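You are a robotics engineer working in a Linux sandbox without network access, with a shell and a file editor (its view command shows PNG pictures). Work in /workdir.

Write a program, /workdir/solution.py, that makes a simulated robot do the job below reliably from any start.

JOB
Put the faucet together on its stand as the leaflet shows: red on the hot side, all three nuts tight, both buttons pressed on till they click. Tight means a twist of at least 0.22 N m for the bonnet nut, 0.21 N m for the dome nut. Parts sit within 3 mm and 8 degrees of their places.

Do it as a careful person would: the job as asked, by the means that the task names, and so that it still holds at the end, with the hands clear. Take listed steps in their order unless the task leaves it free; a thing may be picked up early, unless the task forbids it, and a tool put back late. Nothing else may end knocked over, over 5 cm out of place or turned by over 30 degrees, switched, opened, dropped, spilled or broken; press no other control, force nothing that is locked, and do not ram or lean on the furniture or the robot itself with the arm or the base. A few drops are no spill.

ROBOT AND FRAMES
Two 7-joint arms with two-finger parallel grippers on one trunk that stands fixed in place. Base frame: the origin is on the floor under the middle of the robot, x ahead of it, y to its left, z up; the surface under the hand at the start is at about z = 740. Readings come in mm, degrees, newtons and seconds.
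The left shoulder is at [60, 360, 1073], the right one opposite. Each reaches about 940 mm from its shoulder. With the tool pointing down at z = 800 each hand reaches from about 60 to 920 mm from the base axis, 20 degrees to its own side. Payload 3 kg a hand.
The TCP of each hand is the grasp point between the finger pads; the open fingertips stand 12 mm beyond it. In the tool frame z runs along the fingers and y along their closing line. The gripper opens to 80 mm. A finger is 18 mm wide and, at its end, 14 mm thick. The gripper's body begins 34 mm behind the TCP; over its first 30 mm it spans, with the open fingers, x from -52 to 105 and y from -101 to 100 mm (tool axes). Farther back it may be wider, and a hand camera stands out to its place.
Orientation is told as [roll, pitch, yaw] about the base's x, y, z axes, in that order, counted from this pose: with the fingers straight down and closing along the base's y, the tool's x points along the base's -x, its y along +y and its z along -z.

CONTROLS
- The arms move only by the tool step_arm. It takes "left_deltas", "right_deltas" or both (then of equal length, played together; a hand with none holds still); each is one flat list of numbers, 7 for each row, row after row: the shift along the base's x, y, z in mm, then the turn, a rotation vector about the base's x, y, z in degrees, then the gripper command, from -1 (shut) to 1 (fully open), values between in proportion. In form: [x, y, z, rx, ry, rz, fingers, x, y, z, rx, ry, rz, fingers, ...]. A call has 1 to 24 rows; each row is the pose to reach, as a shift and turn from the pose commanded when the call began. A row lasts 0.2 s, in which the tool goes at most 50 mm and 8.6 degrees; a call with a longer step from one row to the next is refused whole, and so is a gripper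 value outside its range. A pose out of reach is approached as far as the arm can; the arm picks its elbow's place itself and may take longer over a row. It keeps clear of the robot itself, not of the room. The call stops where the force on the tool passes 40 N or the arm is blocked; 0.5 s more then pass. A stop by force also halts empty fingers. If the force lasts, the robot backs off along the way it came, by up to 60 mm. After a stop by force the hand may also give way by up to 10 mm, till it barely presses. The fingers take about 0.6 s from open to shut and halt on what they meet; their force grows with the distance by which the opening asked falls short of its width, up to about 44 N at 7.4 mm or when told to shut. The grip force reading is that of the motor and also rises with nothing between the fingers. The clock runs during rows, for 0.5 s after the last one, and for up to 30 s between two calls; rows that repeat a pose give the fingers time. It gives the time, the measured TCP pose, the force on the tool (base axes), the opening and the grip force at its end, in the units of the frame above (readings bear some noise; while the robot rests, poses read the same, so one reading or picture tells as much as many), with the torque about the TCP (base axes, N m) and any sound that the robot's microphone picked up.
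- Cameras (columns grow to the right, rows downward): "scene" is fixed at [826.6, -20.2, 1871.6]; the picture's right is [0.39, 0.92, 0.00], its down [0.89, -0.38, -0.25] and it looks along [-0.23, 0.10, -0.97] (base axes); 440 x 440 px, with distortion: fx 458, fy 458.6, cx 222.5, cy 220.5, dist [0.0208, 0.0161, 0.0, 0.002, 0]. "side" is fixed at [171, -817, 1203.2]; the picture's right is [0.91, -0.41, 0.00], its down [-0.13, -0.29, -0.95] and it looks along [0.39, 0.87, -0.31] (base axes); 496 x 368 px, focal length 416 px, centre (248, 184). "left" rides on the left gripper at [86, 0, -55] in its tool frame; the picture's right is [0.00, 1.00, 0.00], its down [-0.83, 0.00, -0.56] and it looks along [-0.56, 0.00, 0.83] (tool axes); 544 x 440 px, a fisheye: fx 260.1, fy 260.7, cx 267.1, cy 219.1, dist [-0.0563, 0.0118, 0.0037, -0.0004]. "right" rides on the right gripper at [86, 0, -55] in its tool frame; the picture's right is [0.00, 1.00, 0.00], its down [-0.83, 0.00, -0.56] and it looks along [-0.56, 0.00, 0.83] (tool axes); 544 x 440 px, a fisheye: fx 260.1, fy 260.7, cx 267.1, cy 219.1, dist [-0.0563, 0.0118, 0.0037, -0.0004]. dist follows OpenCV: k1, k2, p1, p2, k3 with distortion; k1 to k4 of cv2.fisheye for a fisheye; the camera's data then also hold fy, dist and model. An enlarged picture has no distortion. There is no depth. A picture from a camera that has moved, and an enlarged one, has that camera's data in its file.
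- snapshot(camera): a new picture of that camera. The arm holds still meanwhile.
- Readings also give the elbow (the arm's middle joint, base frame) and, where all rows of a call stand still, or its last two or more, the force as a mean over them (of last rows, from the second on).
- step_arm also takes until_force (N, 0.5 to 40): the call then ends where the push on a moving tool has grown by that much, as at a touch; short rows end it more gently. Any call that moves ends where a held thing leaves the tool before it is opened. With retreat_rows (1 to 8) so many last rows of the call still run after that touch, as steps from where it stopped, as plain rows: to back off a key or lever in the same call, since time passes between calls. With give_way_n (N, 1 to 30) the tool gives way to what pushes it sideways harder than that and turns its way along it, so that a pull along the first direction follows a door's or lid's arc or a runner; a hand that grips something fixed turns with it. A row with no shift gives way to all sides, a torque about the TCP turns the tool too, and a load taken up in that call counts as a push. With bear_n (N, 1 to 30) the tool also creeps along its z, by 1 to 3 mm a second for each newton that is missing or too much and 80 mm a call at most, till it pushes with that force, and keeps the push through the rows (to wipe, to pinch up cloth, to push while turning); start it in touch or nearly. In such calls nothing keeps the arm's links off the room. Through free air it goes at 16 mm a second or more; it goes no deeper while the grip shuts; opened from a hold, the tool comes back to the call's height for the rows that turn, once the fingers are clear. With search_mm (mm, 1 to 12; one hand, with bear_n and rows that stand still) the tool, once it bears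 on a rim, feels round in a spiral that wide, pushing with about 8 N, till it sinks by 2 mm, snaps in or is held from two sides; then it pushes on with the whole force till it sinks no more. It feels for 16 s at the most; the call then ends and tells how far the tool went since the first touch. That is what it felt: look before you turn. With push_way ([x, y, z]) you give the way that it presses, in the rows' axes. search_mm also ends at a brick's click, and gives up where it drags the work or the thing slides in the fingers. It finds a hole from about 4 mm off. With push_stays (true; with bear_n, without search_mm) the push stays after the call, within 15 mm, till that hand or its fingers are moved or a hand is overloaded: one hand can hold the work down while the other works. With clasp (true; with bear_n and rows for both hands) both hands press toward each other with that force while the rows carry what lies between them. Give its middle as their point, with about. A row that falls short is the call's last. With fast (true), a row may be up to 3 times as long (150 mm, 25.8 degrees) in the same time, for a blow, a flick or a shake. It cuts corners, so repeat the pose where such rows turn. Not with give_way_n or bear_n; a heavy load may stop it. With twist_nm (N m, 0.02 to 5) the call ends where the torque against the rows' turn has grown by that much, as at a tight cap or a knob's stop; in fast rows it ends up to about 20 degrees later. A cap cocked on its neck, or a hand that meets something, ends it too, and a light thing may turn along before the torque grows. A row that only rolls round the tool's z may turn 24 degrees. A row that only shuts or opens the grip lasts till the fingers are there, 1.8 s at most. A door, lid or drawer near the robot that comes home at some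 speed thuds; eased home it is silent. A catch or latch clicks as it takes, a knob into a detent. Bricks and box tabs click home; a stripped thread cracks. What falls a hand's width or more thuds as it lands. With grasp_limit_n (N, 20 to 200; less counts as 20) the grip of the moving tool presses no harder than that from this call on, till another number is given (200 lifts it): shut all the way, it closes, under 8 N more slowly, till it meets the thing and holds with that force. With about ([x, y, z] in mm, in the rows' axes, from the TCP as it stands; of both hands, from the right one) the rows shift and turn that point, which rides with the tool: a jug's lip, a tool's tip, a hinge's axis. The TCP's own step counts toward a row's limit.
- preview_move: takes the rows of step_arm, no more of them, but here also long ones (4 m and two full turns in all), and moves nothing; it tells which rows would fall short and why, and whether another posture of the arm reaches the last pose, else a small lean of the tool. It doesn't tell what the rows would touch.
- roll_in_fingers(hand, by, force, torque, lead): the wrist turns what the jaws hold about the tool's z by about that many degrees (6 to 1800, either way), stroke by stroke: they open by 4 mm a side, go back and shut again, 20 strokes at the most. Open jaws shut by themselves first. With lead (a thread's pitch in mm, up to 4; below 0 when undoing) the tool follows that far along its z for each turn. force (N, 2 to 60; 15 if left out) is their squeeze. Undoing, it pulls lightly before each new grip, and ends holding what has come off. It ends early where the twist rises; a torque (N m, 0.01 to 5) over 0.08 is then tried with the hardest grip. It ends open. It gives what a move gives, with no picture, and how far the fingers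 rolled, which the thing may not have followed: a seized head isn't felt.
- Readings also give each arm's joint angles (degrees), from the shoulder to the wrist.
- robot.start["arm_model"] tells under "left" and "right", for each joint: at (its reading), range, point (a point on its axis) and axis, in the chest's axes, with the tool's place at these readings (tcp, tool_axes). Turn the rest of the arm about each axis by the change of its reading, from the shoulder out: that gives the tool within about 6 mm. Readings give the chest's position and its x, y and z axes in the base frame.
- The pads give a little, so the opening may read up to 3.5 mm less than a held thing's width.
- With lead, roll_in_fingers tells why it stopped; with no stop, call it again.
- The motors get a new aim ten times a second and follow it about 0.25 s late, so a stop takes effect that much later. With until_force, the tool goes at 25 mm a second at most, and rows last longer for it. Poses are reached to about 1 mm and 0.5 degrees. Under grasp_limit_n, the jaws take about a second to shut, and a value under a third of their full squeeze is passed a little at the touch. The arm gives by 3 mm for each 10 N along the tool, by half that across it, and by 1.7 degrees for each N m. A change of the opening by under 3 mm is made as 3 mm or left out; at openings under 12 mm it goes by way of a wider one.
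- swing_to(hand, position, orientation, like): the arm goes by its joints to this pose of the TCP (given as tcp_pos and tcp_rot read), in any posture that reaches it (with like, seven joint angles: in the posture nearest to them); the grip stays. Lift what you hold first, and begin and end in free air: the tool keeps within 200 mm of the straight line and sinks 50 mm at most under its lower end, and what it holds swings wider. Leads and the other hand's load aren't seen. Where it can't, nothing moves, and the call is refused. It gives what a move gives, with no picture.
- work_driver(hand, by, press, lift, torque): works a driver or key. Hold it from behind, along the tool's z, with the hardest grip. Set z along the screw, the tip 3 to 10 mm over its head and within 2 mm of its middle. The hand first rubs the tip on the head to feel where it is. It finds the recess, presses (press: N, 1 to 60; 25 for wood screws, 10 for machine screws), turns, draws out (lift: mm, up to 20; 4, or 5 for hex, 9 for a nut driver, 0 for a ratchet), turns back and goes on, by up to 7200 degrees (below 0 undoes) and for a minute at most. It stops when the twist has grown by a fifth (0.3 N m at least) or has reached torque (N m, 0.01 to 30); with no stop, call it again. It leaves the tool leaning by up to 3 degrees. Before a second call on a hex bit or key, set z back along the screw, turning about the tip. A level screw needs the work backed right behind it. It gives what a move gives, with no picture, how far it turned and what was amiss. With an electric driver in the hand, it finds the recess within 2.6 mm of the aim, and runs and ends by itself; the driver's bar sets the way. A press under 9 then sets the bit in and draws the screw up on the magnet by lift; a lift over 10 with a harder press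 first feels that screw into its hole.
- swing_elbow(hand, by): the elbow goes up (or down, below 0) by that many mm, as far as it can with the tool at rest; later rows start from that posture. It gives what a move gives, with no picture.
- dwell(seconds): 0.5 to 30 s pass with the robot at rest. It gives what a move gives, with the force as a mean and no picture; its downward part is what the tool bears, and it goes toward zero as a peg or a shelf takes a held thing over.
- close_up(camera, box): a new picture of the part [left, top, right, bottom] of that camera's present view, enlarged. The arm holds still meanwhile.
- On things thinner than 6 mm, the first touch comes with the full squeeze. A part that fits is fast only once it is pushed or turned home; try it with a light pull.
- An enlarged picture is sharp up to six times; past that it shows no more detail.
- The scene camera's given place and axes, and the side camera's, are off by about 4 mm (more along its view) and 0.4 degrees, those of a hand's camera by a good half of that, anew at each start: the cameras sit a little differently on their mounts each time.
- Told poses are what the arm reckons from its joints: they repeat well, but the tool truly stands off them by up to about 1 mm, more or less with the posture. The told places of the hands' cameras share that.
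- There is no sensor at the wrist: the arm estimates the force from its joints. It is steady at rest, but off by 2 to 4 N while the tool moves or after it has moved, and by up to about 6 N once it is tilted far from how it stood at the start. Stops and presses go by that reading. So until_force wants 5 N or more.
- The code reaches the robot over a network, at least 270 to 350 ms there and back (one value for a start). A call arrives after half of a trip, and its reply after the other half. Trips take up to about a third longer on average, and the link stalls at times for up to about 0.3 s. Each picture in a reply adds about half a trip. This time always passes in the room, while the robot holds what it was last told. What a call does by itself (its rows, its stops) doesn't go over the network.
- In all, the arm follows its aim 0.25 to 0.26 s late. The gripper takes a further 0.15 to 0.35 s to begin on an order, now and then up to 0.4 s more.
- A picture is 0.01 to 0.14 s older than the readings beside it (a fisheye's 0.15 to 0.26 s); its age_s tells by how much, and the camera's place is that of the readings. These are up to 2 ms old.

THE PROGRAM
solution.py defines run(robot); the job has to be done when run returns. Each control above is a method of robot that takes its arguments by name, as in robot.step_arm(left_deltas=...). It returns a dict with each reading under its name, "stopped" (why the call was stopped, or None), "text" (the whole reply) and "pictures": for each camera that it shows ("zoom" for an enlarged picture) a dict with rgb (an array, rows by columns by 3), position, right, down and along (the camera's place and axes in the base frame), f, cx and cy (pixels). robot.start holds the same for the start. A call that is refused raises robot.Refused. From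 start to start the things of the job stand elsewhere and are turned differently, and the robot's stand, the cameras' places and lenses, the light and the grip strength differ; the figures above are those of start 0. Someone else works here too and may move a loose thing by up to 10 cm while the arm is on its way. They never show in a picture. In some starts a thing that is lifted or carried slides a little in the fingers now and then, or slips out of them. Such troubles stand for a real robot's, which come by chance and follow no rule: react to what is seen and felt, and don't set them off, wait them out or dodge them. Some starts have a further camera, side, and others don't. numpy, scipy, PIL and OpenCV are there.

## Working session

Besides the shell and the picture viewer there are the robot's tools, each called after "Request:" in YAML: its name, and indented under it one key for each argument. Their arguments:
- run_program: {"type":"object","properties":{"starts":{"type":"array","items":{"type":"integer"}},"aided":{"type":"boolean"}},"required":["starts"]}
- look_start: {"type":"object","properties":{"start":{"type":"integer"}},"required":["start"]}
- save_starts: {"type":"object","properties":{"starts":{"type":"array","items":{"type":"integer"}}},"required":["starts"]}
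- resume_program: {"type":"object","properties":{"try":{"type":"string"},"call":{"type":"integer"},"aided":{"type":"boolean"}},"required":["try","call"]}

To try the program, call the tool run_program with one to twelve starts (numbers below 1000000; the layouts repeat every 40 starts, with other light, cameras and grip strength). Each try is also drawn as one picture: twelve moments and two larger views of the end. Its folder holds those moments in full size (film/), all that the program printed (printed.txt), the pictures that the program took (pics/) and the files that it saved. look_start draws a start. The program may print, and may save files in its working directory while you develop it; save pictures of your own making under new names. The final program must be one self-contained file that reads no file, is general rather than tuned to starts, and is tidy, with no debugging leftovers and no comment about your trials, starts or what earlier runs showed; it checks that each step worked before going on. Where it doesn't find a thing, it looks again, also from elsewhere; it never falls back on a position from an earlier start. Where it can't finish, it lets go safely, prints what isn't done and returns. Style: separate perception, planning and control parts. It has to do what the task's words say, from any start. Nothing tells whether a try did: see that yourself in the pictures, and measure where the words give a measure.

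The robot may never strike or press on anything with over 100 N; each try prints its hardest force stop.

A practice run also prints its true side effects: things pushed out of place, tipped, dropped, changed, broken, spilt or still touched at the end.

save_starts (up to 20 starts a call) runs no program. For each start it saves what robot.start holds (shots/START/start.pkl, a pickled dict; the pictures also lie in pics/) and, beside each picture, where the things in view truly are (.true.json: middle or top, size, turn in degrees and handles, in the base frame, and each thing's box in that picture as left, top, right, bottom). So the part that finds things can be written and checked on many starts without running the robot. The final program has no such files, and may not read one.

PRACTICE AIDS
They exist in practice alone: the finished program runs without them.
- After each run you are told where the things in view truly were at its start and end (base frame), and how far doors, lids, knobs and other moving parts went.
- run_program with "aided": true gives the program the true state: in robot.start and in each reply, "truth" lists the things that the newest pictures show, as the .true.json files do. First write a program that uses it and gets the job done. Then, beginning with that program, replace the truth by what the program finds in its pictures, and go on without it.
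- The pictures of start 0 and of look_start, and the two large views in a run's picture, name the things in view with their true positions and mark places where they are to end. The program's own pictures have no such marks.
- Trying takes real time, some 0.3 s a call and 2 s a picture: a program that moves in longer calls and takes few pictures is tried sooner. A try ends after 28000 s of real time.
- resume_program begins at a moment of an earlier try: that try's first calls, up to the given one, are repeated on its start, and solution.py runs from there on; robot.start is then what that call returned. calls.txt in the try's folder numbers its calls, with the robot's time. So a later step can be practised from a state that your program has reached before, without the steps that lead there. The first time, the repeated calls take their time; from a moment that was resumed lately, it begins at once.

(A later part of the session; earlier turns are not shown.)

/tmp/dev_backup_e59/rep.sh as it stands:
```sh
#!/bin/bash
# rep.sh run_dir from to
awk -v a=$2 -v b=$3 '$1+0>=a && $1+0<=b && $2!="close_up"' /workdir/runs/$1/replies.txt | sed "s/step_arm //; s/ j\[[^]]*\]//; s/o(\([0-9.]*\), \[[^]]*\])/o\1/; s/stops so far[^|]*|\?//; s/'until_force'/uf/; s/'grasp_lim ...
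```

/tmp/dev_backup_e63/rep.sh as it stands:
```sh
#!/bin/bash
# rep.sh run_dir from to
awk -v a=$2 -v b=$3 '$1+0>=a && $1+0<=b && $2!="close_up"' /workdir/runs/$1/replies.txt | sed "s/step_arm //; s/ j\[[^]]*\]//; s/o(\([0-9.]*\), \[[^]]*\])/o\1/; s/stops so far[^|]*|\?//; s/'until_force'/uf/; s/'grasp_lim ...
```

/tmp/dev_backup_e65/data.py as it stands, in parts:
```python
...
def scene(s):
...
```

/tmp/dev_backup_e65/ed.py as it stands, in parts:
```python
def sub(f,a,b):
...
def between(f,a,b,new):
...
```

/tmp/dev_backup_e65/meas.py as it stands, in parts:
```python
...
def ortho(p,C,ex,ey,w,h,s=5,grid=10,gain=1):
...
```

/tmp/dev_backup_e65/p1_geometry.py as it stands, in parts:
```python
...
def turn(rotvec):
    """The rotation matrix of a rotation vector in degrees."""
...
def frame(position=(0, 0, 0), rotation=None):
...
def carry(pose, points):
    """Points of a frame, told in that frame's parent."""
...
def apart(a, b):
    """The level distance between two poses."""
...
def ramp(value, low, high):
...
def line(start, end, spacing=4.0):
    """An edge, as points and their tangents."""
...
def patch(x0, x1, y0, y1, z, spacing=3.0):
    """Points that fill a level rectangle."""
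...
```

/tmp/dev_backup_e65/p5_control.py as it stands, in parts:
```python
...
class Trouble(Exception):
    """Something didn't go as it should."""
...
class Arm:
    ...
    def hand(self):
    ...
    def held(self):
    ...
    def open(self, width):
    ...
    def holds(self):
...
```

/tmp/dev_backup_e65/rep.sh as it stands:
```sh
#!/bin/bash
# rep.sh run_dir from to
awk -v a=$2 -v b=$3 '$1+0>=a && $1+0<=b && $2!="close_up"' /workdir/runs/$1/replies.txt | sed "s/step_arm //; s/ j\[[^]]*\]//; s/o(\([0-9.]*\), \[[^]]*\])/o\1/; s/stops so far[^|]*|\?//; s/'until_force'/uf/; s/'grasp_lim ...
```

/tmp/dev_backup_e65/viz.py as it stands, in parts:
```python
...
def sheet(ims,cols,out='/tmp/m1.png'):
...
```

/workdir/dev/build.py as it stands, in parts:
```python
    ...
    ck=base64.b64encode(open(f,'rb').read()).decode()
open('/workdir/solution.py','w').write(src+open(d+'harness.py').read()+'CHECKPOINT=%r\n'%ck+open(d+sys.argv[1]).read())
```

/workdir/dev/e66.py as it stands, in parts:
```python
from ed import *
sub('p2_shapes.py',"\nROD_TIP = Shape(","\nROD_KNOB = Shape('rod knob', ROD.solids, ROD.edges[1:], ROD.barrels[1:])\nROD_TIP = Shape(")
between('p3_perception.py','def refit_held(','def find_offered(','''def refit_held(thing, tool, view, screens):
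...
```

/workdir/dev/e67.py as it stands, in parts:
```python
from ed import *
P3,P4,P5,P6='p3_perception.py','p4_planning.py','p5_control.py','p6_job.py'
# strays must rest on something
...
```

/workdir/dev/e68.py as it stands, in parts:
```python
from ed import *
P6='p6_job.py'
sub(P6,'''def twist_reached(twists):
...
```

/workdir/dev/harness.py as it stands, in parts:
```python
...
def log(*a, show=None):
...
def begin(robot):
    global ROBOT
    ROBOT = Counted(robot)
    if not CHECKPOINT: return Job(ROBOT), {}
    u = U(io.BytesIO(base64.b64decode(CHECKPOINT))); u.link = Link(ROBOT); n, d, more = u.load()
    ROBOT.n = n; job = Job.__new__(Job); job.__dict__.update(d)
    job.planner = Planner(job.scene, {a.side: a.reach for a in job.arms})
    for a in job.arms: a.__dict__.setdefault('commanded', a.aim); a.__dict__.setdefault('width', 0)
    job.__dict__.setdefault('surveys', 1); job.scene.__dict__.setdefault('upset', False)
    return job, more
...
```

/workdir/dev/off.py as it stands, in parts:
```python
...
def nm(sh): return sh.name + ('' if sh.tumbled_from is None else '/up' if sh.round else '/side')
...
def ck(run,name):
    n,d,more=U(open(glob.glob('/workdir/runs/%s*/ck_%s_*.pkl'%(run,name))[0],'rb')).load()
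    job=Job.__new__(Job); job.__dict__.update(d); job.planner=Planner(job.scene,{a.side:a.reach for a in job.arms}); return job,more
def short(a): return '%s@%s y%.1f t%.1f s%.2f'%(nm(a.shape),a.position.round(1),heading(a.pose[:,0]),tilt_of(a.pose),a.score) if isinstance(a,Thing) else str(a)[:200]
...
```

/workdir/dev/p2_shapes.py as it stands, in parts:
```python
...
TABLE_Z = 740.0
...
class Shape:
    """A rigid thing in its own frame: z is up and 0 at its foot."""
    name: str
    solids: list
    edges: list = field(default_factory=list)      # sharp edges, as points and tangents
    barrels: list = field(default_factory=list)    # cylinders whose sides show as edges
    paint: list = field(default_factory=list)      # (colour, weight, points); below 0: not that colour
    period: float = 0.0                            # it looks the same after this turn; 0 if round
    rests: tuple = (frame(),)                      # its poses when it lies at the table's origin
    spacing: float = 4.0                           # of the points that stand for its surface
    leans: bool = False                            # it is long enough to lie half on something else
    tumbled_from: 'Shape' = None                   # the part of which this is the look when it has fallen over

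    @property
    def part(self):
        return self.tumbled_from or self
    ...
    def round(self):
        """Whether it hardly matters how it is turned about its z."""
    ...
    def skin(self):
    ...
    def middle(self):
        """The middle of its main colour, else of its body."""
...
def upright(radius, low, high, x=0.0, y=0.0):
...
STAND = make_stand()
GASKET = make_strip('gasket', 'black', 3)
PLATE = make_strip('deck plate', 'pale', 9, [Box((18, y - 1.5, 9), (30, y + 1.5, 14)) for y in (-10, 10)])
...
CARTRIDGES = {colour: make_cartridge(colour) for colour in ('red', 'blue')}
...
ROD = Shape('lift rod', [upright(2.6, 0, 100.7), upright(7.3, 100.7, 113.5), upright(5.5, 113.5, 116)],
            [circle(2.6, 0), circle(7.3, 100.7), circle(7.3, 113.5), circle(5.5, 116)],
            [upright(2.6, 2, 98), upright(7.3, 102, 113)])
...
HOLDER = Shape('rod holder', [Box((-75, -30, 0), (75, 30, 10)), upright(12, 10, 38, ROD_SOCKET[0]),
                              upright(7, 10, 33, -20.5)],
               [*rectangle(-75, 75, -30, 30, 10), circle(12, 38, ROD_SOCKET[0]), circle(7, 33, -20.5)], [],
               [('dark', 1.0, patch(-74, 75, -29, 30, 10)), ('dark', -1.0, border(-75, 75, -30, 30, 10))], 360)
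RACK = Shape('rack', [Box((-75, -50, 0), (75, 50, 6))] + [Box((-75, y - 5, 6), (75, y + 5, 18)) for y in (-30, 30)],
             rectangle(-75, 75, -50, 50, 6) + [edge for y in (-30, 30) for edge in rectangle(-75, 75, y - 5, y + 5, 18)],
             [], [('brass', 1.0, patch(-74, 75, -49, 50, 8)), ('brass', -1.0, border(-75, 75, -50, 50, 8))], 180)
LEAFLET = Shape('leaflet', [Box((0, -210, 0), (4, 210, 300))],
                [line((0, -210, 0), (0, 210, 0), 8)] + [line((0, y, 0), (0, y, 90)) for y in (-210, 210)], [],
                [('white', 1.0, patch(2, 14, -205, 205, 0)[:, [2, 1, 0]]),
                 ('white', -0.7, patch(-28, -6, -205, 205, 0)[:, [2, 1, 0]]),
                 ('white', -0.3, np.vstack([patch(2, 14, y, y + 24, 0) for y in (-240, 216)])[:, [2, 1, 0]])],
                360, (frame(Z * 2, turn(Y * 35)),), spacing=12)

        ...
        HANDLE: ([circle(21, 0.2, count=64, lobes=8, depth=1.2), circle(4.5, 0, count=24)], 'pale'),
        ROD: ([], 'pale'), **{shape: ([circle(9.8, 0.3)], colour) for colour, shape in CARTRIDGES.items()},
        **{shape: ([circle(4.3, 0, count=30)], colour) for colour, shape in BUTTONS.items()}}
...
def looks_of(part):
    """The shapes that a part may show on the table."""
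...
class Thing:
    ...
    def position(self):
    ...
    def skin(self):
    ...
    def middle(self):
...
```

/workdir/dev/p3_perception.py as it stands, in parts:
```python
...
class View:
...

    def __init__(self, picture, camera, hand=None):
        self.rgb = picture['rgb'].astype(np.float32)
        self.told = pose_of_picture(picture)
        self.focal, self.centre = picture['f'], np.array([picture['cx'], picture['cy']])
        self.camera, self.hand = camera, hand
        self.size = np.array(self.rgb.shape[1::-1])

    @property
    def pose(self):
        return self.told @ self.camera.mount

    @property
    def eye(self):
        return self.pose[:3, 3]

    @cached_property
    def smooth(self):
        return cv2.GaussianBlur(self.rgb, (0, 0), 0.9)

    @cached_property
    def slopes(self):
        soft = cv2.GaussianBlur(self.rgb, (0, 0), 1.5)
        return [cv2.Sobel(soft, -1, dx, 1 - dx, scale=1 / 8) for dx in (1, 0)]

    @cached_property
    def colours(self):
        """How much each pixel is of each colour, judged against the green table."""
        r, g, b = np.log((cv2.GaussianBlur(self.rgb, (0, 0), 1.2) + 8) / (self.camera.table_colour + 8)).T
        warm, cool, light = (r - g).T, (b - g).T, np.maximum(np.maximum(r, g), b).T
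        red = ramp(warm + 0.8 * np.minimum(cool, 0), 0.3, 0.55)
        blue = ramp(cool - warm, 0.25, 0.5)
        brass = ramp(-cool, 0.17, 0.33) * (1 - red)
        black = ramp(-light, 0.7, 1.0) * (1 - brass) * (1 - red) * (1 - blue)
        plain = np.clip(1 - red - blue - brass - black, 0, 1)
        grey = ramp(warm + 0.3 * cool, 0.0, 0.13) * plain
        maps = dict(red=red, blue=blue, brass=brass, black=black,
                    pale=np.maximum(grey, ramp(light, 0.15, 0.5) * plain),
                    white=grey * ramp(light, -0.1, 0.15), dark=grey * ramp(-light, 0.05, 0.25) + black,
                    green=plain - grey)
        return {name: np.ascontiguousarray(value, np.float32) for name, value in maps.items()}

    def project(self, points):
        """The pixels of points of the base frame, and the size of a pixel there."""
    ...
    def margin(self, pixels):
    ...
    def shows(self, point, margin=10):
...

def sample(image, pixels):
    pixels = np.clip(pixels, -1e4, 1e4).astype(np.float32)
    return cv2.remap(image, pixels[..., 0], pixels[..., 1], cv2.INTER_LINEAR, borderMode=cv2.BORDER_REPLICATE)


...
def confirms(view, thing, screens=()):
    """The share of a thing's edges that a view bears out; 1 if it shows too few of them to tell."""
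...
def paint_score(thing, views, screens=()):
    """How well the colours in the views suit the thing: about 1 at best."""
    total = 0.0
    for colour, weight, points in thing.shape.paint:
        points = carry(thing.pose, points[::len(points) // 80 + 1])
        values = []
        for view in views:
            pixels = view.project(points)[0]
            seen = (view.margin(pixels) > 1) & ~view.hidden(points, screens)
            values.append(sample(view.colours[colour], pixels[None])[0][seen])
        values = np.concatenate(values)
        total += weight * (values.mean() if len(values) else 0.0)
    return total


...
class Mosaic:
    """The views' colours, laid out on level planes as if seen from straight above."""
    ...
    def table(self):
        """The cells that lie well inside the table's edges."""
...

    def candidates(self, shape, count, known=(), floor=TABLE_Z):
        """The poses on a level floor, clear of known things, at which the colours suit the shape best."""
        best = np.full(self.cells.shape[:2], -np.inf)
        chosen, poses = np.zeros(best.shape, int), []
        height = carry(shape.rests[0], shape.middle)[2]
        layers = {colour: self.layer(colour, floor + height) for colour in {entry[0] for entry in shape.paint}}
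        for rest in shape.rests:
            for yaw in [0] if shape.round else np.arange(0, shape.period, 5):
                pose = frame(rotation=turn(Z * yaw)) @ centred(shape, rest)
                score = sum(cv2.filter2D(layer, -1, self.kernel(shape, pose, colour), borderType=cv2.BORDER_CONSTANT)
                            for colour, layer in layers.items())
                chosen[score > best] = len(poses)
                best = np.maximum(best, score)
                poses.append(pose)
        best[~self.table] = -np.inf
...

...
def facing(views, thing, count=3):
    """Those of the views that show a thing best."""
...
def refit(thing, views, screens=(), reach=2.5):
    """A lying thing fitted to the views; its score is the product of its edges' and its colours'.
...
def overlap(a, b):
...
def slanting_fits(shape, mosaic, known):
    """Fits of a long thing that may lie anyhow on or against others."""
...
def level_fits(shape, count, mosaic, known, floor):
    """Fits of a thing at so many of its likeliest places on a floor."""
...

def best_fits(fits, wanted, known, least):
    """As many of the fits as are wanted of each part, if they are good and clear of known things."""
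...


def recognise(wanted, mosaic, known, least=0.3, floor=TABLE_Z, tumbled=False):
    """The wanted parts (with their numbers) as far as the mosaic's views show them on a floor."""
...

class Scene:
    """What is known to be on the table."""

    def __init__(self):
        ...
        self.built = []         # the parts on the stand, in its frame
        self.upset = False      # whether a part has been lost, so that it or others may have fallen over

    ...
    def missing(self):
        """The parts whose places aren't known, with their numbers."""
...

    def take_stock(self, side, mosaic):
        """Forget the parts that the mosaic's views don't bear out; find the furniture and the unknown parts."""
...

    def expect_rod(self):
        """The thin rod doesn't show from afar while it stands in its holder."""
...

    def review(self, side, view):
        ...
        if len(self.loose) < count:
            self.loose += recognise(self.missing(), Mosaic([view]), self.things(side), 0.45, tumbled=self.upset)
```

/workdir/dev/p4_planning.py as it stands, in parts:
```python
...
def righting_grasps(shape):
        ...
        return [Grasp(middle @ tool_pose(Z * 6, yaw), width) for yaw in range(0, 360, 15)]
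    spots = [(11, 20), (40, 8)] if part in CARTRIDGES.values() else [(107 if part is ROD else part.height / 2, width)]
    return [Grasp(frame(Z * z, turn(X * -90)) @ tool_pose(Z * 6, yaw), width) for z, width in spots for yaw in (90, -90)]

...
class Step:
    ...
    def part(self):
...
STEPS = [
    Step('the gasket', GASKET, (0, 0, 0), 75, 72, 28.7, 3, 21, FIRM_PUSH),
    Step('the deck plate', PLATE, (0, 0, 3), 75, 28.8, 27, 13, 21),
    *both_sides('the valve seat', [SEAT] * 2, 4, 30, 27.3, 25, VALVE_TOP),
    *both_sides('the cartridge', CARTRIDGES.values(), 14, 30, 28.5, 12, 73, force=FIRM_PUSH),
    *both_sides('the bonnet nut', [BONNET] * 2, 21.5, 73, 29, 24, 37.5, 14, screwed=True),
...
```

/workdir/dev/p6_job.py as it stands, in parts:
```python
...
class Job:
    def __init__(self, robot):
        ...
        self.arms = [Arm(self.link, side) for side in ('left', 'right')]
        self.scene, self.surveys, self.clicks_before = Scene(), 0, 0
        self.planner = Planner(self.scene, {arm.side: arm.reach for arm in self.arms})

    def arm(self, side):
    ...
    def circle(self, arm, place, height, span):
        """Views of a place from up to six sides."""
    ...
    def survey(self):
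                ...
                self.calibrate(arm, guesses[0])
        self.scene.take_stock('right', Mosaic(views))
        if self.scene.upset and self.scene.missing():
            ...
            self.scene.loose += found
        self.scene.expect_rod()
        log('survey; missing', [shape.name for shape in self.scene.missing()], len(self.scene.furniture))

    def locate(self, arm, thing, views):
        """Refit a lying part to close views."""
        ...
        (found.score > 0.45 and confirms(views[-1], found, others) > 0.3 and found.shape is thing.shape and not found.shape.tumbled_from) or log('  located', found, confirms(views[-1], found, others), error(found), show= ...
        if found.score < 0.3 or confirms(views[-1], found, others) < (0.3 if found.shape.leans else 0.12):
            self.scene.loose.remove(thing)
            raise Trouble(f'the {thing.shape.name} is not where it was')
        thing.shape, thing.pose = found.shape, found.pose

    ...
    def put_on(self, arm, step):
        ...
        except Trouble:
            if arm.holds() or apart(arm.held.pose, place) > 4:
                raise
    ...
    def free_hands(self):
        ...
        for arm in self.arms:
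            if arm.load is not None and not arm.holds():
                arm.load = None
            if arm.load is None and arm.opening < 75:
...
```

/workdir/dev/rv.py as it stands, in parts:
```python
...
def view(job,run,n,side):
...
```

```bash
cd /workdir/dev; export OMP_NUM_THREADS=1; cat >> rv.py <<'E'
def views_between(job,run,a,b):
    cu=[(int(l.split()[0]),'left' if l.split()[2]=='l' else 'right') for l in open('/workdir/runs/%s/replies.txt'%run,errors='ignore') if ' close_up ' in l]
    return [view(job,run,n,s) for n,s in cu if a<n<=b]
def around(V,p,half=110,size=320,z=None,n=4):
    vs=sorted([v for v in V if v.shows(np.array(p,float),25)],key=lambda v:np.linalg.norm(v.eye-p))[:n]
    return [ortho(v,frame(p,turn(Z*90)),half,size,step=1000) for v in vs]+[np.zeros((size,size,3),np.uint8)]*(n-len(vs))
E
cat > t55.py <<'E'
from rv import *
ims=[]
for run,k,a,b,p in (('057_start44','drop16',1267,1299,(656,-222,750)),('057_start45','drop16',1517,1550,(817,-130,745)),('057_start49','drop16',1333,1367,(675,-349,750))):
    job,_=ck(run,k); V=views_between(job,run,a,b); print(len(V)); ims+=around(V,p)
sheet(ims,4)
E
python t55.py; ./rep.sh 057_start45 1517 1530 150 14
```

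```text
14
12
14
1517 r rows1 [0,0,0,0,0,0,-1] {G} -> [794.7,-185.7,1008.1] [0,-12,54.4] F[1,0,-1.2] o0 
1518 l rows1 [0.2,0.4,-0.1,-0,0.1,0,0.4] {} -> [379.8,519.9,1060.1] [0.1,-0.1,0] F[-0.4,-0.8,1.1] o54.6 
1519 r rows1 [0,0,0,0,0,0,-0.9] {} -> [794.7,-185.7,1008.1] [0,-12,54.4] F[0.9,0,-1.1] o4 
1520 r rows12 [-414.4,-334.9,52.1,-5.7,11.1,-54,-0.9] {} -> [379.9,-519.7,1059.9] [0.2,-0.5,-0.2] F[0.5,1.8,-0.1] o4 
1521 l rows4 [120,-90,0,0,12,-0,0.4] {} -> [498.9,431.3,1061.4] [0.2,11.8,-0.2] F[0.6,-0.7,0.8] o54.6 
1523 l rows6 [240.7,-0.8,-0.8,-0.1,-11.9,0.1,0.4] {} -> [740.3,430.5,1061] [-0.2,0.1,0.1] F[-1.5,-0.6,2.4] o54.6 
1525 l rows7 [-20.2,-290.3,-0.6,0.1,-0.1,-0.1,0.4] {} -> [720,140.3,1060.8] [0,0.1,0.2] F[0.4,-0.4,1.5] o54.6 
1527 l rows5 [-220,-0.2,-0.5,-0,11.9,-0.1,0.4] {} -> [501.4,138.3,1058.1] [-0.2,11.8,0.1] F[-0.1,-0.9,1] o54.6 
1528 l rows1 [-1.4,1.7,1.9,0.2,0.2,-0.1,0.4] {} -> [499.7,140.2,1060.6] [0.2,12.1,-0.4] F[-0.4,-1.6,0.9] o54.6 
1530 l rows9 [-119.8,379.9,-0.4,-0.1,-12.1,0.3,0.4] {} -> [379.9,520.7,1059.5] [0.2,0.2,0.2] F[-0.1,-1,1.1] o54.6 
```

View /tmp/m1.png

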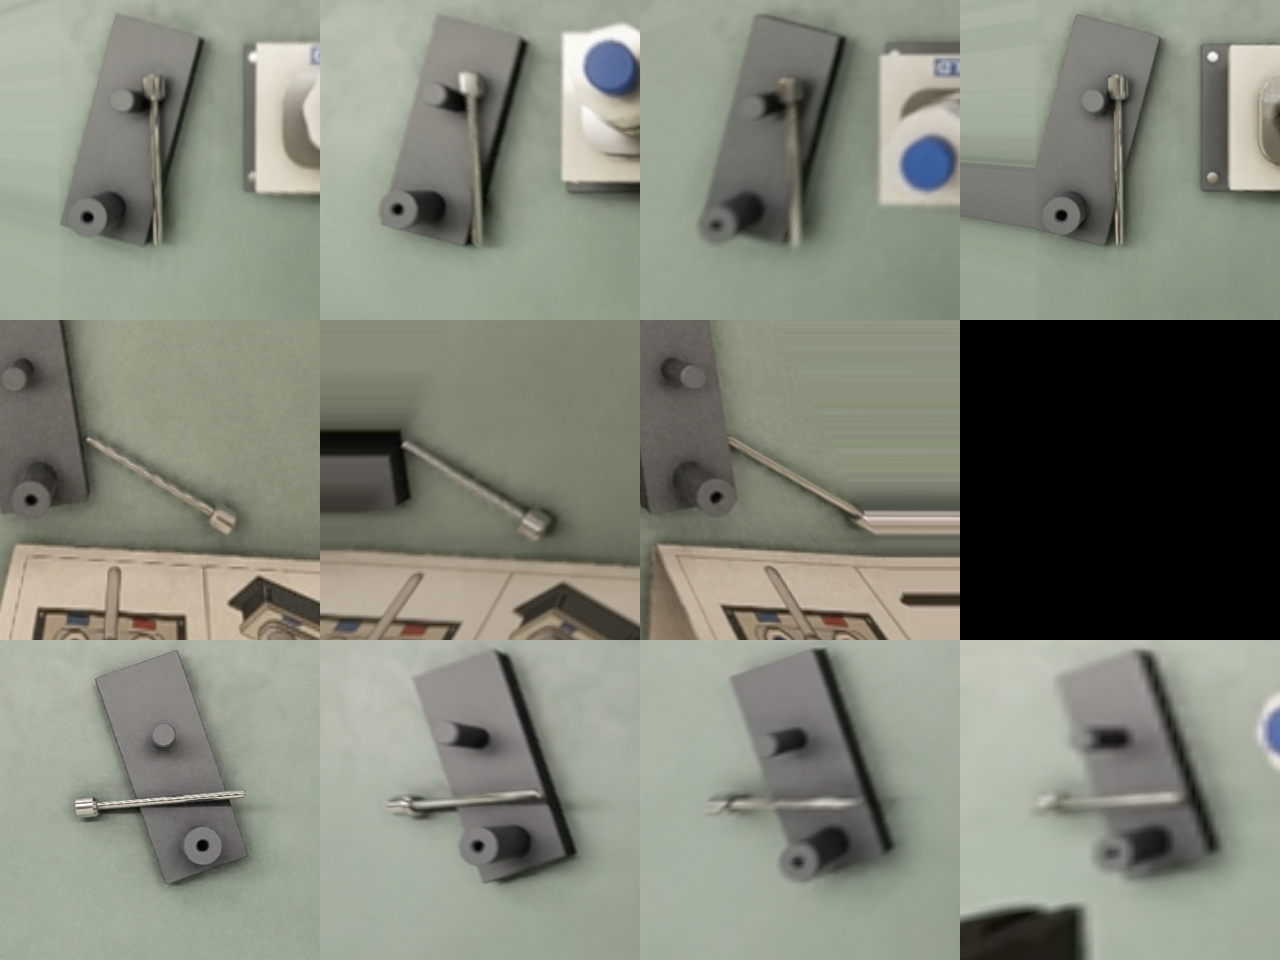

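```bash
cd /workdir/dev; cat > t56.py <<'E'
import glob,re,numpy as np
for f in sorted(glob.glob('../runs/0[45]*_start*/replies.txt')):
    L=[l for l in open(f,errors='ignore') if not l.startswith('   ')]; P=open(f.replace('replies','printed'),errors='ignore').read()
    for i,l in enumerate(L):
        if 'left the tool' in l and 'step_arm' in l:
            n=int(l.split()[0]); g=[(int(a),b) for a,b in re.findall(r'\[(\d+)\] pick ([a-z /]+)@',P) if int(a)<n]
            gr=[int(a) for a in re.findall(r'\[(\d+)\]   gripped',P) if int(a)<n]
            if not g or not gr: continue
            pos=lambda l:np.array(eval(re.search(r'-> (\[.*?\])',l)[1]))
            l0=[x for x in L if x.startswith('%d '%gr[-1])][0]; d=pos(l)-pos(l0)
            print(f.split('/')[2][:12],g[-1][1],'calls',n-gr[-1],'aside %.0f up %.0f'%(np.hypot(*d[:2]),d[2]),end=' | ')
E
python t56.py | fold -w 4000; echo; grep -a -A14 "INJECTED the handle" ../runs/057_start46/printed.txt | cut -c1-190 | head -16;  grep -a -A400 "INJECTED the trim" ../runs/057_start48/printed.txt | grep -a "sleeve" | cut -c1-170 | sed -n 7,20p
```

```text
041_start5 red cartridge calls 4 aside 0 up 35 | 041_start5 spout calls 4 aside 53 up 158 | 041_start8 red cartridge calls 2 aside 1 up 30 | 044_start5 spout calls 2 aside 0 up 30 | 044_start8 deck plate calls 2 aside 0 up 31 | 044_start8 blue cartridge calls 2 aside 1 up 30 | 044_start8 bonnet nut calls 2 aside 1 up 30 | 045_start10 red cartridge calls 3 aside 156 up 157 | 045_start12 trim sleeve calls 4 aside 392 up 105 | 045_start16 bonnet nut calls 3 aside 41 up 158 | 046_start14 blue cartridge calls 3 aside 167 up 158 | 046_start14 spout calls 13 aside 144 up 230 | 046_start15 gasket calls 3 aside 2 up 58 | 046_start16 deck plate calls 4 aside 20 up 156 | 046_start16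 bonnet nut calls 2 aside 0 up 30 | 046_start17 spout calls 4 aside 6 up 204 | 046_start19 gasket calls 2 aside 1 up 30 | 047_start15 gasket calls 3 aside 186 up 141 | 054_start17 red cartridge calls 2 aside 1 up 30 | 054_start43 trim sleeve calls 4 aside 1 up 41 | 057_start12 gasket calls 4 aside 249 up 159 | 057_start46 trim sleeve calls 3 aside 0 up 35 | 057_start49 trim sleeve calls 3 aside 35 up 157 | 057_start53 spout calls 2 aside 1 up 34 | 
[950] INJECTED the handle on the hot side [580.1 -29.1 914.9] short of place by 91.69
[950] checkpoint drop12
Trouble: injected drop.
[950] TROUBLE heard: crash
[982] strays handle/side@[890.8 172.6 760.5] y42.0 t90.0 s0.42 ERR [383.9 429.7   8.5] tilt 0
[982] survey; missing [] 3
[982] pick handle@[ 515.6 -265.2  740. ] y28.6 t0.0 s0.67 right yaw 59 lean 0 cost 2.16
[991]   gripped 40.60 44.7
[992]   in hand handle@[ 514.9 -266.1  740.1] y28.2 t0.1 s0.88 shift [-0.    0.    0.02] turn 0.00 err [-0.1 -0.1  0.1] tilt 0
[996]   in hand handle@[625.3  51.3 877.2] y58.8 t0.1 s0.79 shift [0.  0.  0.3] turn 0.00 err [0.3 0.3 0.2] tilt 0
[998]   aligned 0 [-0.17 -0.03 -0.2 ] [-0.03 -0.14  0.31]
[1001]     drive [ 0.53 -0.03  0.3 ] [ 0.1 -2.3  1. ]
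[1001]   sank to 44.30 [0. 0. 0.]
[1005]     drive [-0.07  0.17  1.4 ] [-1.3 -4.1 10.7]
[1006]   released at 42.50 clicks 0
[1029]   in hand trim sleeve@[ 698.6 -395.   740.8] y0.0 t0.2 s0.80 shift [ 0.   -0.   -0.05] turn 0.00 err [-0.5 -0.   0.8] tilt 0
[1033]   in hand trim sleeve@[625.3  51.2 877.6] y-15.0 t0.2 s0.83 shift [0.   0.   0.38] turn 0.00 err [0.2 0.2 0.6] tilt 0
[1049]   pressed the trim sleeve on the hot side right 0.30 clicks 0 err [-0.2  0.2 -0. ] tilt 0
Trouble: no hand can take the trim sleeve.
[1081] strays trim sleeve/side@[1061.6  222.2  762.4] y-72.1 t90.0 s0.68 ERR [422.3 166.6 -55.6] tilt 0
Trouble: no hand can take the trim sleeve.
[1104] pick trim sleeve/side@[386.9 -17.8 762.4] y40.0 t90.0 s0.46 right yaw 130 lean 36 cost 9.79
[1107]   located trim sleeve/side@[386.7 -17.  762.4] y40.5 t90.0 s0.44 0.79 err [-0.6  0.6 -0.6] tilt 90
[1109]   located trim sleeve/side@[387.3 -17.8 764.3] y40.8 t90.0 s0.21 0.84 err [ 0.1 -0.2  1.3] tilt 90
Trouble: the trim sleeve is not where it was.
[1131] pick trim sleeve/side@[385.8 -16.  762.4] y41.5 t90.0 s0.47 right yaw 131 lean 16 cost 20.51
[1134]   located trim sleeve/side@[386.7 -16.7 762.4] y40.6 t90.0 s0.61 0.82 err [-0.5  0.9 -0.6] tilt 90
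[1136]   located trim sleeve/side@[387.  -17.  763.4] y40.7 t90.0 s0.29 0.86 err [-0.2  0.6  0.4] tilt 90
Trouble: the trim sleeve is not where it was.
```

```bash
cd /workdir/dev; export OMP_NUM_THREADS=1; ls ../runs/057_start48/pics | tail -4; for s in 41 44 45 46 48 49 50 51 53; do grep -a "INJECTED\|TROUBLE heard\|survey;\|checkpoint step\|^Trouble" ../runs/057_start$s/printed.txt | awk -v s=$s '/INJECTED/{if(name)print s,name,"tr",t,h; name=$1" "$4" "$5; t=-1; h=""} /^Trouble/{t++} /heard/{h=h" "$4} /checkpoint step/{if(name)print s,name,"tr",t,h,"OK"; name=""} END{if(name)print s,name,"tr",t,h,"FAIL"}' | tr '\n' ';'; echo; done
```

```text
826_zoom.json
826_zoom.png
830_zoom.json
830_zoom.png
41 [199] valve seat tr -1  OK;41 [291] cartridge on tr 1  OK;41 [1100] handle on tr 0  OK;
44 [184] valve seat tr 0  OK;44 [727] dome nut tr 0  OK;44 [1075] handle on tr 0  OK;44 [1267] lift rod tr 11  FAIL;
45 [62] gasket [657. tr 1  OK;45 [165] deck plate tr 1  OK;45 [446] cartridge on tr 0  OK;45 [1336] handle on tr 0  OK;45 [1517] lift rod tr 11  FAIL;
46 [950] handle on tr 0  crash OK;
48 [268] cartridge on tr 0  OK;48 [958] trim sleeve tr 1  OK;
49 [539] bonnet nut tr 1  OK;49 [809] dome nut tr 0  OK;49 [1125] handle on tr 0  OK;49 [1333] lift rod tr 11  FAIL;
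50 [141] deck plate tr 0  OK;50 [241] valve seat tr 0  OK;50 [1142] button on tr 0  OK;50 [1258] lift rod tr 0  thud OK;
51 [353] cartridge on tr 0  OK;51 [617] bonnet nut tr 0  OK;51 [1148] trim sleeve tr 0  OK;
53 [57] gasket [661.7 tr 0  OK;53 [1177] handle on tr -1  OK;53 [1237] button on tr 11  FAIL;
```

```bash
cd /workdir/dev; export OMP_NUM_THREADS=1; cat > t55.py <<'E'
from rv import *
run='057_start48'; job,_=ck(run,'drop10'); V=views_between(job,run,958,983)
print([ (nm(t.shape),t.position.round(0)) for t in job.scene.loose])
ims=around(V,(387,-18,762),60)+around(V,(660,-430,765),90)
W=views_between(job,run,1104,1109)+views_between(job,run,1134,1136)
ims+=[cv2.resize(w.rgb.astype(np.uint8),(320,320)) for w in W[-4:]]
sheet(ims,4)
E
python t55.py
```

```text
[('handle', array([ 649., -342.,  740.])), ('handle', array([545., -94., 740.])), ('trim sleeve', array([ 639., -442.,  740.])), ('red button', array([ 809., -357.,  740.])), ('lift rod', array([ 811., -221.,  752.])), ('blue button', array([450., 200., 740.]))]
```

View /tmp/m1.png

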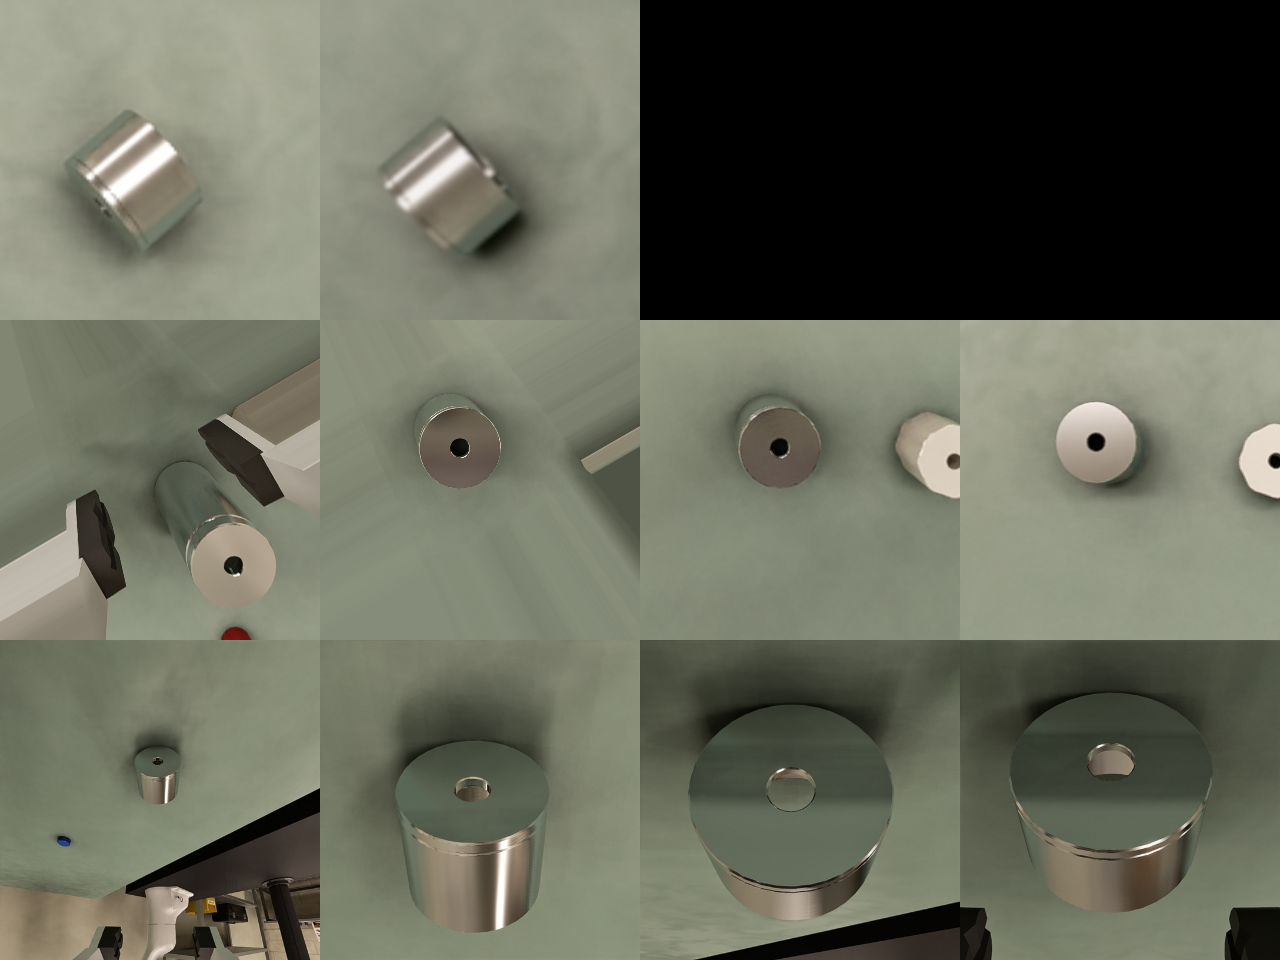

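```bash
cd /workdir/dev; export OMP_NUM_THREADS=1; cp -r /workdir/dev /tmp/dev_backup_e68; sed -n 1,175p p1_geometry.py | grep -n "^def \|^class \|^import\|^from\|    def " | cut -c1-130; cat ed.py; cat lib.py | head -20; cat smoke.py | head -30
```

```text
7:from contextlib import suppress
8:from dataclasses import dataclass, field, replace
9:from functools import cached_property
11:import cv2
12:import numpy as np
13:from scipy.spatial import cKDTree
14:from scipy.spatial.transform import Rotation
22:def unit(v):
27:def turn(rotvec):
32:def rotvec_of(rotation):
36:def turn_between(a, b):
42:def frame(position=(0, 0, 0), rotation=None):
50:def inverse(pose):
54:def carry(pose, points):
59:def shifted(pose, shift):
63:def at_height(pose, z):
67:def heading(direction):
71:def tilt_of(pose):
75:def apart(a, b):
80:def alike(a, b, distance, angle):
85:def wrap(angle, period=360.0):
89:def ramp(value, low, high):
93:class Cylinder:
94:    def __init__(self, start, end, radius):
101:    def distance(self, points):
108:    def skin(self, spacing):
114:    def outline(self, eye):
123:class Box:
124:    def __init__(self, low, high):
127:    def distance(self, points):
131:    def skin(self, spacing):
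137:def line(start, end, spacing=4.0):
145:def loop(points):
149:def circle(radius, z, x=0.0, y=0.0, count=36, lobes=0, depth=0.0):
155:def rectangle(x0, x1, y0, y1, z, spacing=4.0, corner=0.0):
160:def patch(x0, x1, y0, y1, z, spacing=3.0):
166:def band(inner, outer, z, x=0.0, y=0.0):
171:def border(x0, x1, y0, y1, z):
def sub(f,a,b):
    s=open(f).read(); assert s.count(a)==1,(f,a[:60],s.count(a)); open(f,'w').write(s.replace(a,b))
def between(f,a,b,new):
    s=open(f).read(); assert s.count(a)==1,(f,a[:60],s.count(a)); i=s.index(a); j=s.index(b,i+1) if b else len(s); open(f,'w').write(s[:i]+new+s[j:])
import glob,os
_d=os.path.dirname(os.path.abspath(__file__))
for _f in sorted(glob.glob(_d+'/p[0-9]_*.py')): exec(compile(open(_f).read(),_f,'exec'))
import runpy,pickle,glob,os,numpy as np
os.chdir('/tmp'); os.system('rm -f replies.txt'); g=runpy.run_path('/workdir/solution.py')
st=pickle.load(open(glob.glob('/workdir/shots/*/start.pkl')[0],'rb'))
class R:
    start=st; Refused=KeyError
    def close_up(s,**a): return dict(text='x',pictures={'zoom':st['pictures']['left']},truth=[dict(name='a',centre=[1,2,3],tilt=0)])
    def step_arm(s,**a): return dict(st,text='x',stopped=None)
    swing_to=step_arm
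c=g['Counted'](R()); c.close_up(camera='left',box=[1,2,3,4]); c.step_arm(left_deltas=[0.]*7,until_force=5.,fast=True); c.swing_to(hand='left',like=[1.,2.]); print(open('replies.txt').read())
```

```bash
cd /workdir/dev; export OMP_NUM_THREADS=1; cat > e69.py <<'E'
from ed import *
sub('p1_geometry.py',"from contextlib import suppress\n","from contextlib import suppress\nfrom copy import copy\n")
f='p2_shapes.py'
sub(f,"# it looks the same after this turn; 0 if round","# the range of turns that look different; 0 if round")
sub(f,"360, (frame(Z * 2, turn(Y * 35)),), spacing=12)","120, (frame(Z * 2, turn(Y * 35)),), spacing=12)      # it faces the robot")
sub(f,"ROD: ([], 'pale')","ROD: ([], 'streaky')")
f='p3_perception.py'
sub(f,"                    green=plain - grey)\n","                    green=plain - grey, streaky=self.streaks)\n")
sub(f,'''    @cached_property
    def colours(self):''','''    @property
    def streaks(self):
        """How crowded with edges the picture is at each pixel, as it is on thin chrome."""
        steepness = np.hypot(*self.slopes).mean(2) / (self.smooth.mean(2) + 20)
        return ramp(cv2.GaussianBlur(steepness, (0, 0), 1.2), 0.008, 0.035)

    @cached_property
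    def colours(self):''')
sub(f,'''

def sample(image''','''
    def hull(self, points):
        """The outline in the picture of a convex body's points, and the size of a pixel there."""
        pixels, scale = self.project(points)
        ahead = scale * self.focal > 20
        return (cv2.convexHull(pixels[ahead].astype(np.int32)), np.median(scale[ahead])) if ahead.any() else ([], 0)

    def ignoring(self, things):
        """This view with no colours on known things, but for the flat tops on which a part may lie."""
        keep = np.ones(self.rgb.shape[:2], np.uint8)
        bodies = [(carry(thing.pose, solid.skin(2 * thing.shape.spacing)), carry(thing.pose, solid.top))
                  for thing in things for solid in thing.shape.solids]
        for body, top in sorted(bodies, key=lambda pair: pair[0][:, 2].max()):
            outline, scale = self.hull(body)
            if len(outline):
                cv2.fillConvexPoly(keep, outline, 0)
                cv2.polylines(keep, [outline], True, 0, int(np.ceil(3 / scale)))
            outline, _ = self.hull(top)
            if len(outline):
                cv2.fillConvexPoly(keep, outline, 1)
        view = copy(self)
        view.colours = {name: value * keep for name, value in self.colours.items()}
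        return view


def sample(image''')
sub(f,"        values = []\n        for view in views:","        values = [np.zeros(0)]\n        for view in views:")
sub(f,"np.arange(0, shape.period, 5):","np.arange(-shape.period / 2, shape.period / 2, 5):")
between(f,"def best_fits(","class Scene:",'''def stray_fits(part, count, mosaic, known):
    """Fits of a part that may lie any way up, also on or against known things."""
    flat = [thing for thing in known if thing.shape in (STAND, HOLDER, RACK, GASKET, PLATE)]
    floors = {round(carry(thing.pose, thing.shape.solids[0].high)[2]) for thing in flat}
    fits = []
    for shape in looks_of(part):
        fits += level_fits(shape, count, mosaic, known, TABLE_Z)
        if shape.leans:
            fits += slanting_fits(shape, mosaic, known)
        else:
            fits += [thing for floor in floors for thing in level_fits(shape, 2, mosaic, known, floor)]
    return fits


''')
sub(f,'''        self.upset = False ''','''        self.refuted = []       # parts that a close look did not find where they were thought to be
        self.upset = False ''')
between(f,"    def take_stock(","    def expect_rod(",'''    def admit(self, side, fits, least):
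        """Take the best of the fits for missing parts, if they are good and clear of known things."""
        def merit(thing):
            return thing.score - 0.12 * sum(other.shape is thing.shape and apart(other.pose, thing.pose) < 12
                                            for other in self.refuted)

        for thing in sorted(fits, key=merit, reverse=True):
            if thing.score > least and thing.shape.part in self.missing() \\
                    and not any(overlap(thing, other) for other in self.things(side)):
                self.loose.append(thing)

    def unexplained(self, side, views):
        return Mosaic([view.ignoring(self.things(side)) for view in views])

    def find_furniture(self, side, mosaic):
        for shape in LEAFLET, RACK, HOLDER:
            known = [thing for thing in self.things(side) if thing.shape not in (shape, ROD)]
            fits = [thing for thing in level_fits(shape, 4, mosaic, known, TABLE_Z)
                    if thing.score > 0.25 and not any(overlap(thing, other) for other in known)]
            if fits:
                self.furniture = [thing for thing in self.furniture if thing.shape is not shape]
                self.furniture.append(max(fits, key=lambda thing: thing.score))

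    def take_stock(self, side, views):
        """Forget the parts that the views don't bear out; find the furniture, and the parts that lie upright."""
        self.upset, mosaic = bool(self.loose or self.built), Mosaic(views)
        self.loose = [thing for thing in self.loose if thing.shape is ROD
                      or refit(thing, facing(views, thing), self.around(side, thing)).score > 0.38]
        if GASKET in self.missing():
            self.admit(side, level_fits(GASKET, 4, mosaic, self.things(side), TABLE_Z + RACK.height), 0.3)
        self.find_furniture(side, mosaic)
        self.find_upright(side, views, 0.5 if self.upset else 0.3)

    def find_upright(self, side, views, least):
        mosaic, known = self.unexplained(side, views), self.things(side)
        self.admit(side, [thing for part, count in self.missing().items() if part is not ROD
                          for thing in level_fits(part, count + 3, mosaic, known, TABLE_Z)], least)

    def find_strays(self, side, views):
        mosaic, known = self.unexplained(side, views), self.things(side)
        self.admit(side, [thing for part, count in self.missing().items()
                          for thing in stray_fits(part, count + 3, mosaic, known) if mosaic.covers(thing)], 0.3)

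''')
sub(f,"            self.loose += recognise(self.missing(), Mosaic([view]), self.things(side), 0.45, tumbled=self.upset)","            self.find_upright(side, [view], 0.45)")
sub(f,'''    def candidates(self''','''    def covers(self, thing):
        """Whether a thing is over the table."""
        cell = np.rint((thing.middle[:2] - self.low) / self.spacing).astype(int)
        return np.all((0 <= cell) & (cell < self.table.shape)) and self.table[tuple(cell)]

    def candidates(self''')
f='p1_geometry.py'
print(open(f).read()[open(f).read().index('class Cylinder'):open(f).read().index('def line(')])
E
python e69.py
```

```text
class Cylinder:
    def __init__(self, start, end, radius):
        self.start, self.end, self.radius = np.array(start, float), np.array(end, float), radius
        self.length = np.linalg.norm(self.end - self.start)
        self.axis = unit(self.end - self.start)
        bulge = radius * np.sqrt(np.maximum(1 - self.axis ** 2, 0))
        self.bounds = np.minimum(self.start, self.end) - bulge, np.maximum(self.start, self.end) + bulge

    def distance(self, points):
        offset = points - (self.start + self.end) / 2
        along = offset @ self.axis
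        out = np.sqrt(np.maximum(np.sum(offset ** 2, -1) - along ** 2, 0)) - self.radius
        past = np.abs(along) - self.length / 2
        return np.hypot(np.maximum(out, 0), np.maximum(past, 0)) + np.minimum(np.maximum(out, past), 0)

    def skin(self, spacing):
        rings = [(self.radius, z) for z in np.linspace(0, self.length, int(self.length / spacing) + 2)]
        rings += [(r, z) for r in np.arange(1, self.radius, spacing) for z in (0, self.length)]
        points = np.vstack([circle(r, z, count=max(6, int(6.3 * r / spacing)))[0] for r, z in rings])
        return carry(frame(self.start, turn_between(Z, self.axis)), points)

    def outline(self, eye):
        """The two straight edges that an eye sees at the cylinder's sides."""
        toward = eye - self.start - self.axis * ((eye - self.start) @ self.axis)
        near = min(self.radius / max(np.linalg.norm(toward), 1e-6), 1.0)
        across = np.cross(self.axis, unit(toward)) * np.sqrt(1 - near ** 2)
        sides = [self.radius * (unit(toward) * near + way * across) for way in (1, -1)]
        return [line(self.start + side, self.end + side, 2.5) for side in sides]


class Box:
    def __init__(self, low, high):
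        self.bounds = self.low, self.high = np.array(low, float), np.array(high, float)

    def distance(self, points):
        past = np.maximum(self.low - points, points - self.high)
        return np.linalg.norm(np.maximum(past, 0), axis=-1) + np.minimum(past.max(-1), 0)

    def skin(self, spacing):
        ticks = [np.linspace(a, b, int((b - a) / spacing) + 2) for a, b in zip(self.low, self.high)]
        points = np.stack(np.meshgrid(*ticks), -1).reshape(-1, 3)
        return points[self.distance(points) > -1e-6]
```

```bash
cd /workdir/dev; export OMP_NUM_THREADS=1; cat > e70.py <<'E'
from ed import *
f='p1_geometry.py'
sub(f,"class Cylinder:\n","class Cylinder:\n    top = np.zeros((0, 3))      # nothing is taken to lie on it\n\n")
sub(f,'''np.array(high, float)

    def distance(self, points):
        past = np.maximum(self.low''','''np.array(high, float)

    @property
    def top(self):
        """Points that fill its upper face, but for a margin."""
        return patch(self.low[0] + 3, self.high[0] - 2, self.low[1] + 3, self.high[1] - 2, self.high[2])

    def distance(self, points):
        past = np.maximum(self.low''')
f='p3_perception.py'
between(f,"    def find_furniture(","    def take_stock(",'''    def find_furniture(self, side, mosaic):
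        for shape in LEAFLET, RACK, HOLDER:
            old = [thing for thing in self.furniture if thing.shape is shape]
            known = [thing for thing in self.things(side) if thing.shape not in (shape, ROD)]
            fits = [refit(thing, facing(mosaic.views, thing), known) for thing in old]
            fits += [thing for thing in level_fits(shape, 4, mosaic, known, TABLE_Z)
                     if thing.score > 0.25 and not any(overlap(thing, other) for other in known)]
            self.furniture = [thing for thing in self.furniture if thing not in old]
            self.furniture += sorted(fits, key=lambda thing: thing.score)[-1:]

''')
f='p6_job.py'
sub(f,"self.scene, self.surveys, self.clicks_before = Scene(), 0, 0\n","self.scene, self.surveys, self.clicks_before = Scene(), 0, 0\n        self.lost_at = None     # where a part has last left a hand or been missed\n")
between(f,"        self.scene.take_stock('right', Mosaic(views))","        self.scene.expect_rod()",'''        self.scene.take_stock('right', views)
        if self.scene.upset and self.scene.missing():
            self.search(views)
''')
sub(f,'''    def locate(self''','''    def search(self, views):
        """Look for missing parts from more sides: first where one was lost, later round the stand."""
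        place, arm = self.scene.stand['right'][:3, 3], self.arms[self.surveys % 2]
        if self.lost_at is not None:
            place = np.append(np.clip(self.lost_at[:2], (480, -400), (760, 400)), place[2])
            arm, self.lost_at = self.arms[int(place[1] < 0)], None
        count = len(self.scene.loose)
        self.scene.find_strays(arm.side, views + self.circle(arm, place, 190, 200))
        log('strays', *self.scene.loose[count:], *map(error, self.scene.loose[count:]))

    def locate(self''')
between(f,"        if found.score < 0.3 or confirms(","        thing.shape, thing.pose = found",'''        edges = confirms(views[-1], found, others)
        if found.score < (0.12 if edges > 0.6 else 0.3) or edges < (0.3 if found.shape.leans else 0.12):
            self.scene.loose.remove(thing)      # clear edges make up for colours, since chrome mirrors the table
            self.scene.refuted.append(thing)
            raise Trouble(f'the {thing.shape.name} is not where it was')
''')
sub(f,'''            if arm.load is not None and not arm.holds():
                arm.load = None''','''            if arm.load is not None and not arm.holds():
                arm.load, self.lost_at = None, arm.held.middle''')
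sub(f,'''            self.scene.loose.remove(thing)
        raise Trouble(f'no hand can''','''            self.scene.loose.remove(thing)
            self.scene.refuted.append(thing)
        raise Trouble(f'no hand can''')
sub(f,"apart(arm.held.pose, place) > 4:","apart(arm.held.pose, place) > 10:")
sub(f,"# where a part has last left a hand or been missed","# where a part has left a hand")
f='p4_planning.py'
sub(f,"""    spots = [(11, 20), (40, 8)] if part in CARTRIDGES.values() else [(107 if part is ROD else part.height / 2, width)]
""","""    spots = [(part.height / 2, width)]
    if part in CARTRIDGES.values():
        spots = [(11, 20), (40, 8)]
    if part is ROD:
        spots = [(107, width), (80, 5.2), (50, 5.2), (20, 5.2)]
""")
sub('harness.py',"job.scene.__dict__.setdefault('upset', False)","job.scene.__dict__.setdefault('upset', False); job.scene.__dict__.setdefault('refuted', []); job.__dict__.setdefault('lost_at', None)")
sub('off.py',"job.__dict__.update(d); job.planner","job.__dict__.update(d); job.scene.__dict__.setdefault('refuted',[]); job.planner")
E
python e70.py; cat > t57.py <<'E'
# stray regression on run 057's drops
from rv import *
import sys,time
HAND={('44',16):(656,-222),('45',16):(817,-130),('49',16):(675,-349),('48',10):(400,-25),('53',14):(615,-54),('53',15):(615,-54)}
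for f in sorted(glob.glob('/workdir/runs/057_start*/ck_drop*.pkl')):
    run=f.split('/')[3]; k,n=map(int,re.search(r'drop(\d+)_(\d+)',f).groups()); s=run[9:]
    if len(sys.argv)>1 and '%s:%d'%(s,k) not in sys.argv[1:]: continue
    P=open('/workdir/runs/%s/printed.txt'%run,errors='ignore').read()
    ends=[int(a) for a in re.findall(r'\[(\d+)\] survey;',P) if int(a)>n]
    if not ends or ends[0]>n+60: continue
    if (s,k)==('48',10): ends=ends[1:]
    job,_=ck(run,'drop%d'%k); S=job.scene; part=STEPS[k].shape
    V=[v for v in views_between(job,run,n,ends[0]) if v.hand.pose[2,3]>960][-14:]
    t0=time.time(); S.take_stock('right',V[:8]); before=list(S.loose); m=[x.name for x in S.missing()]
    if S.missing(): S.find_strays('right',V)
    old=ck(run,'drop%d'%k)[0].scene.loose
    new=[t for t in S.loose if not any(o.shape is t.shape and np.linalg.norm(o.position-t.position)<8 for o in old)]
    picks=[(int(a),b,np.array(c.split(),float)) for a,b,c in re.findall(r'\[(\d+)\] pick ([a-z /]+)@\[(.*?)\]',P) if int(a)>=ends[0] and b.startswith(part.name)]
    picks=[p for p in picks if not any(o.shape is part and np.linalg.norm(o.position-p[2])<8 for o in old)]
    print(s,part.name,len(V),'%.0fs'%(time.time()-t0),'stray' if m else '',[(nm(t.shape),t.middle.round().astype(int).tolist(),round(float(t.score),2)) for t in new],'| was',HAND.get((s,k)) or (picks[0][1][len(part.name):],picks[0][2].round().tolist()) if picks or (s,k) in HAND else None,flush=True)
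E
timeout 570 python t57.py 44:16 45:16 49:16 50:16 48:10 2>&1 | cut -c1-260 | tail -20
```

```text
44 lift rod 14 32s stray [] | was (656, -222)
45 lift rod 8 25s stray [('lift rod/side', [739, -184, 745], 0.43)] | was (817, -130)
48 trim sleeve 14 60s stray [('trim sleeve', [697, -395, 770], 0.62), ('trim sleeve/up', [391, -24, 768], 0.38)] | was (400, -25)
49 lift rod 14 39s stray [] | was (675, -349)
50 lift rod 8 21s stray [('lift rod/side', [743, -152, 745], 0.37)] | was ('/side', [680.0, -198.0, 743.0])
```

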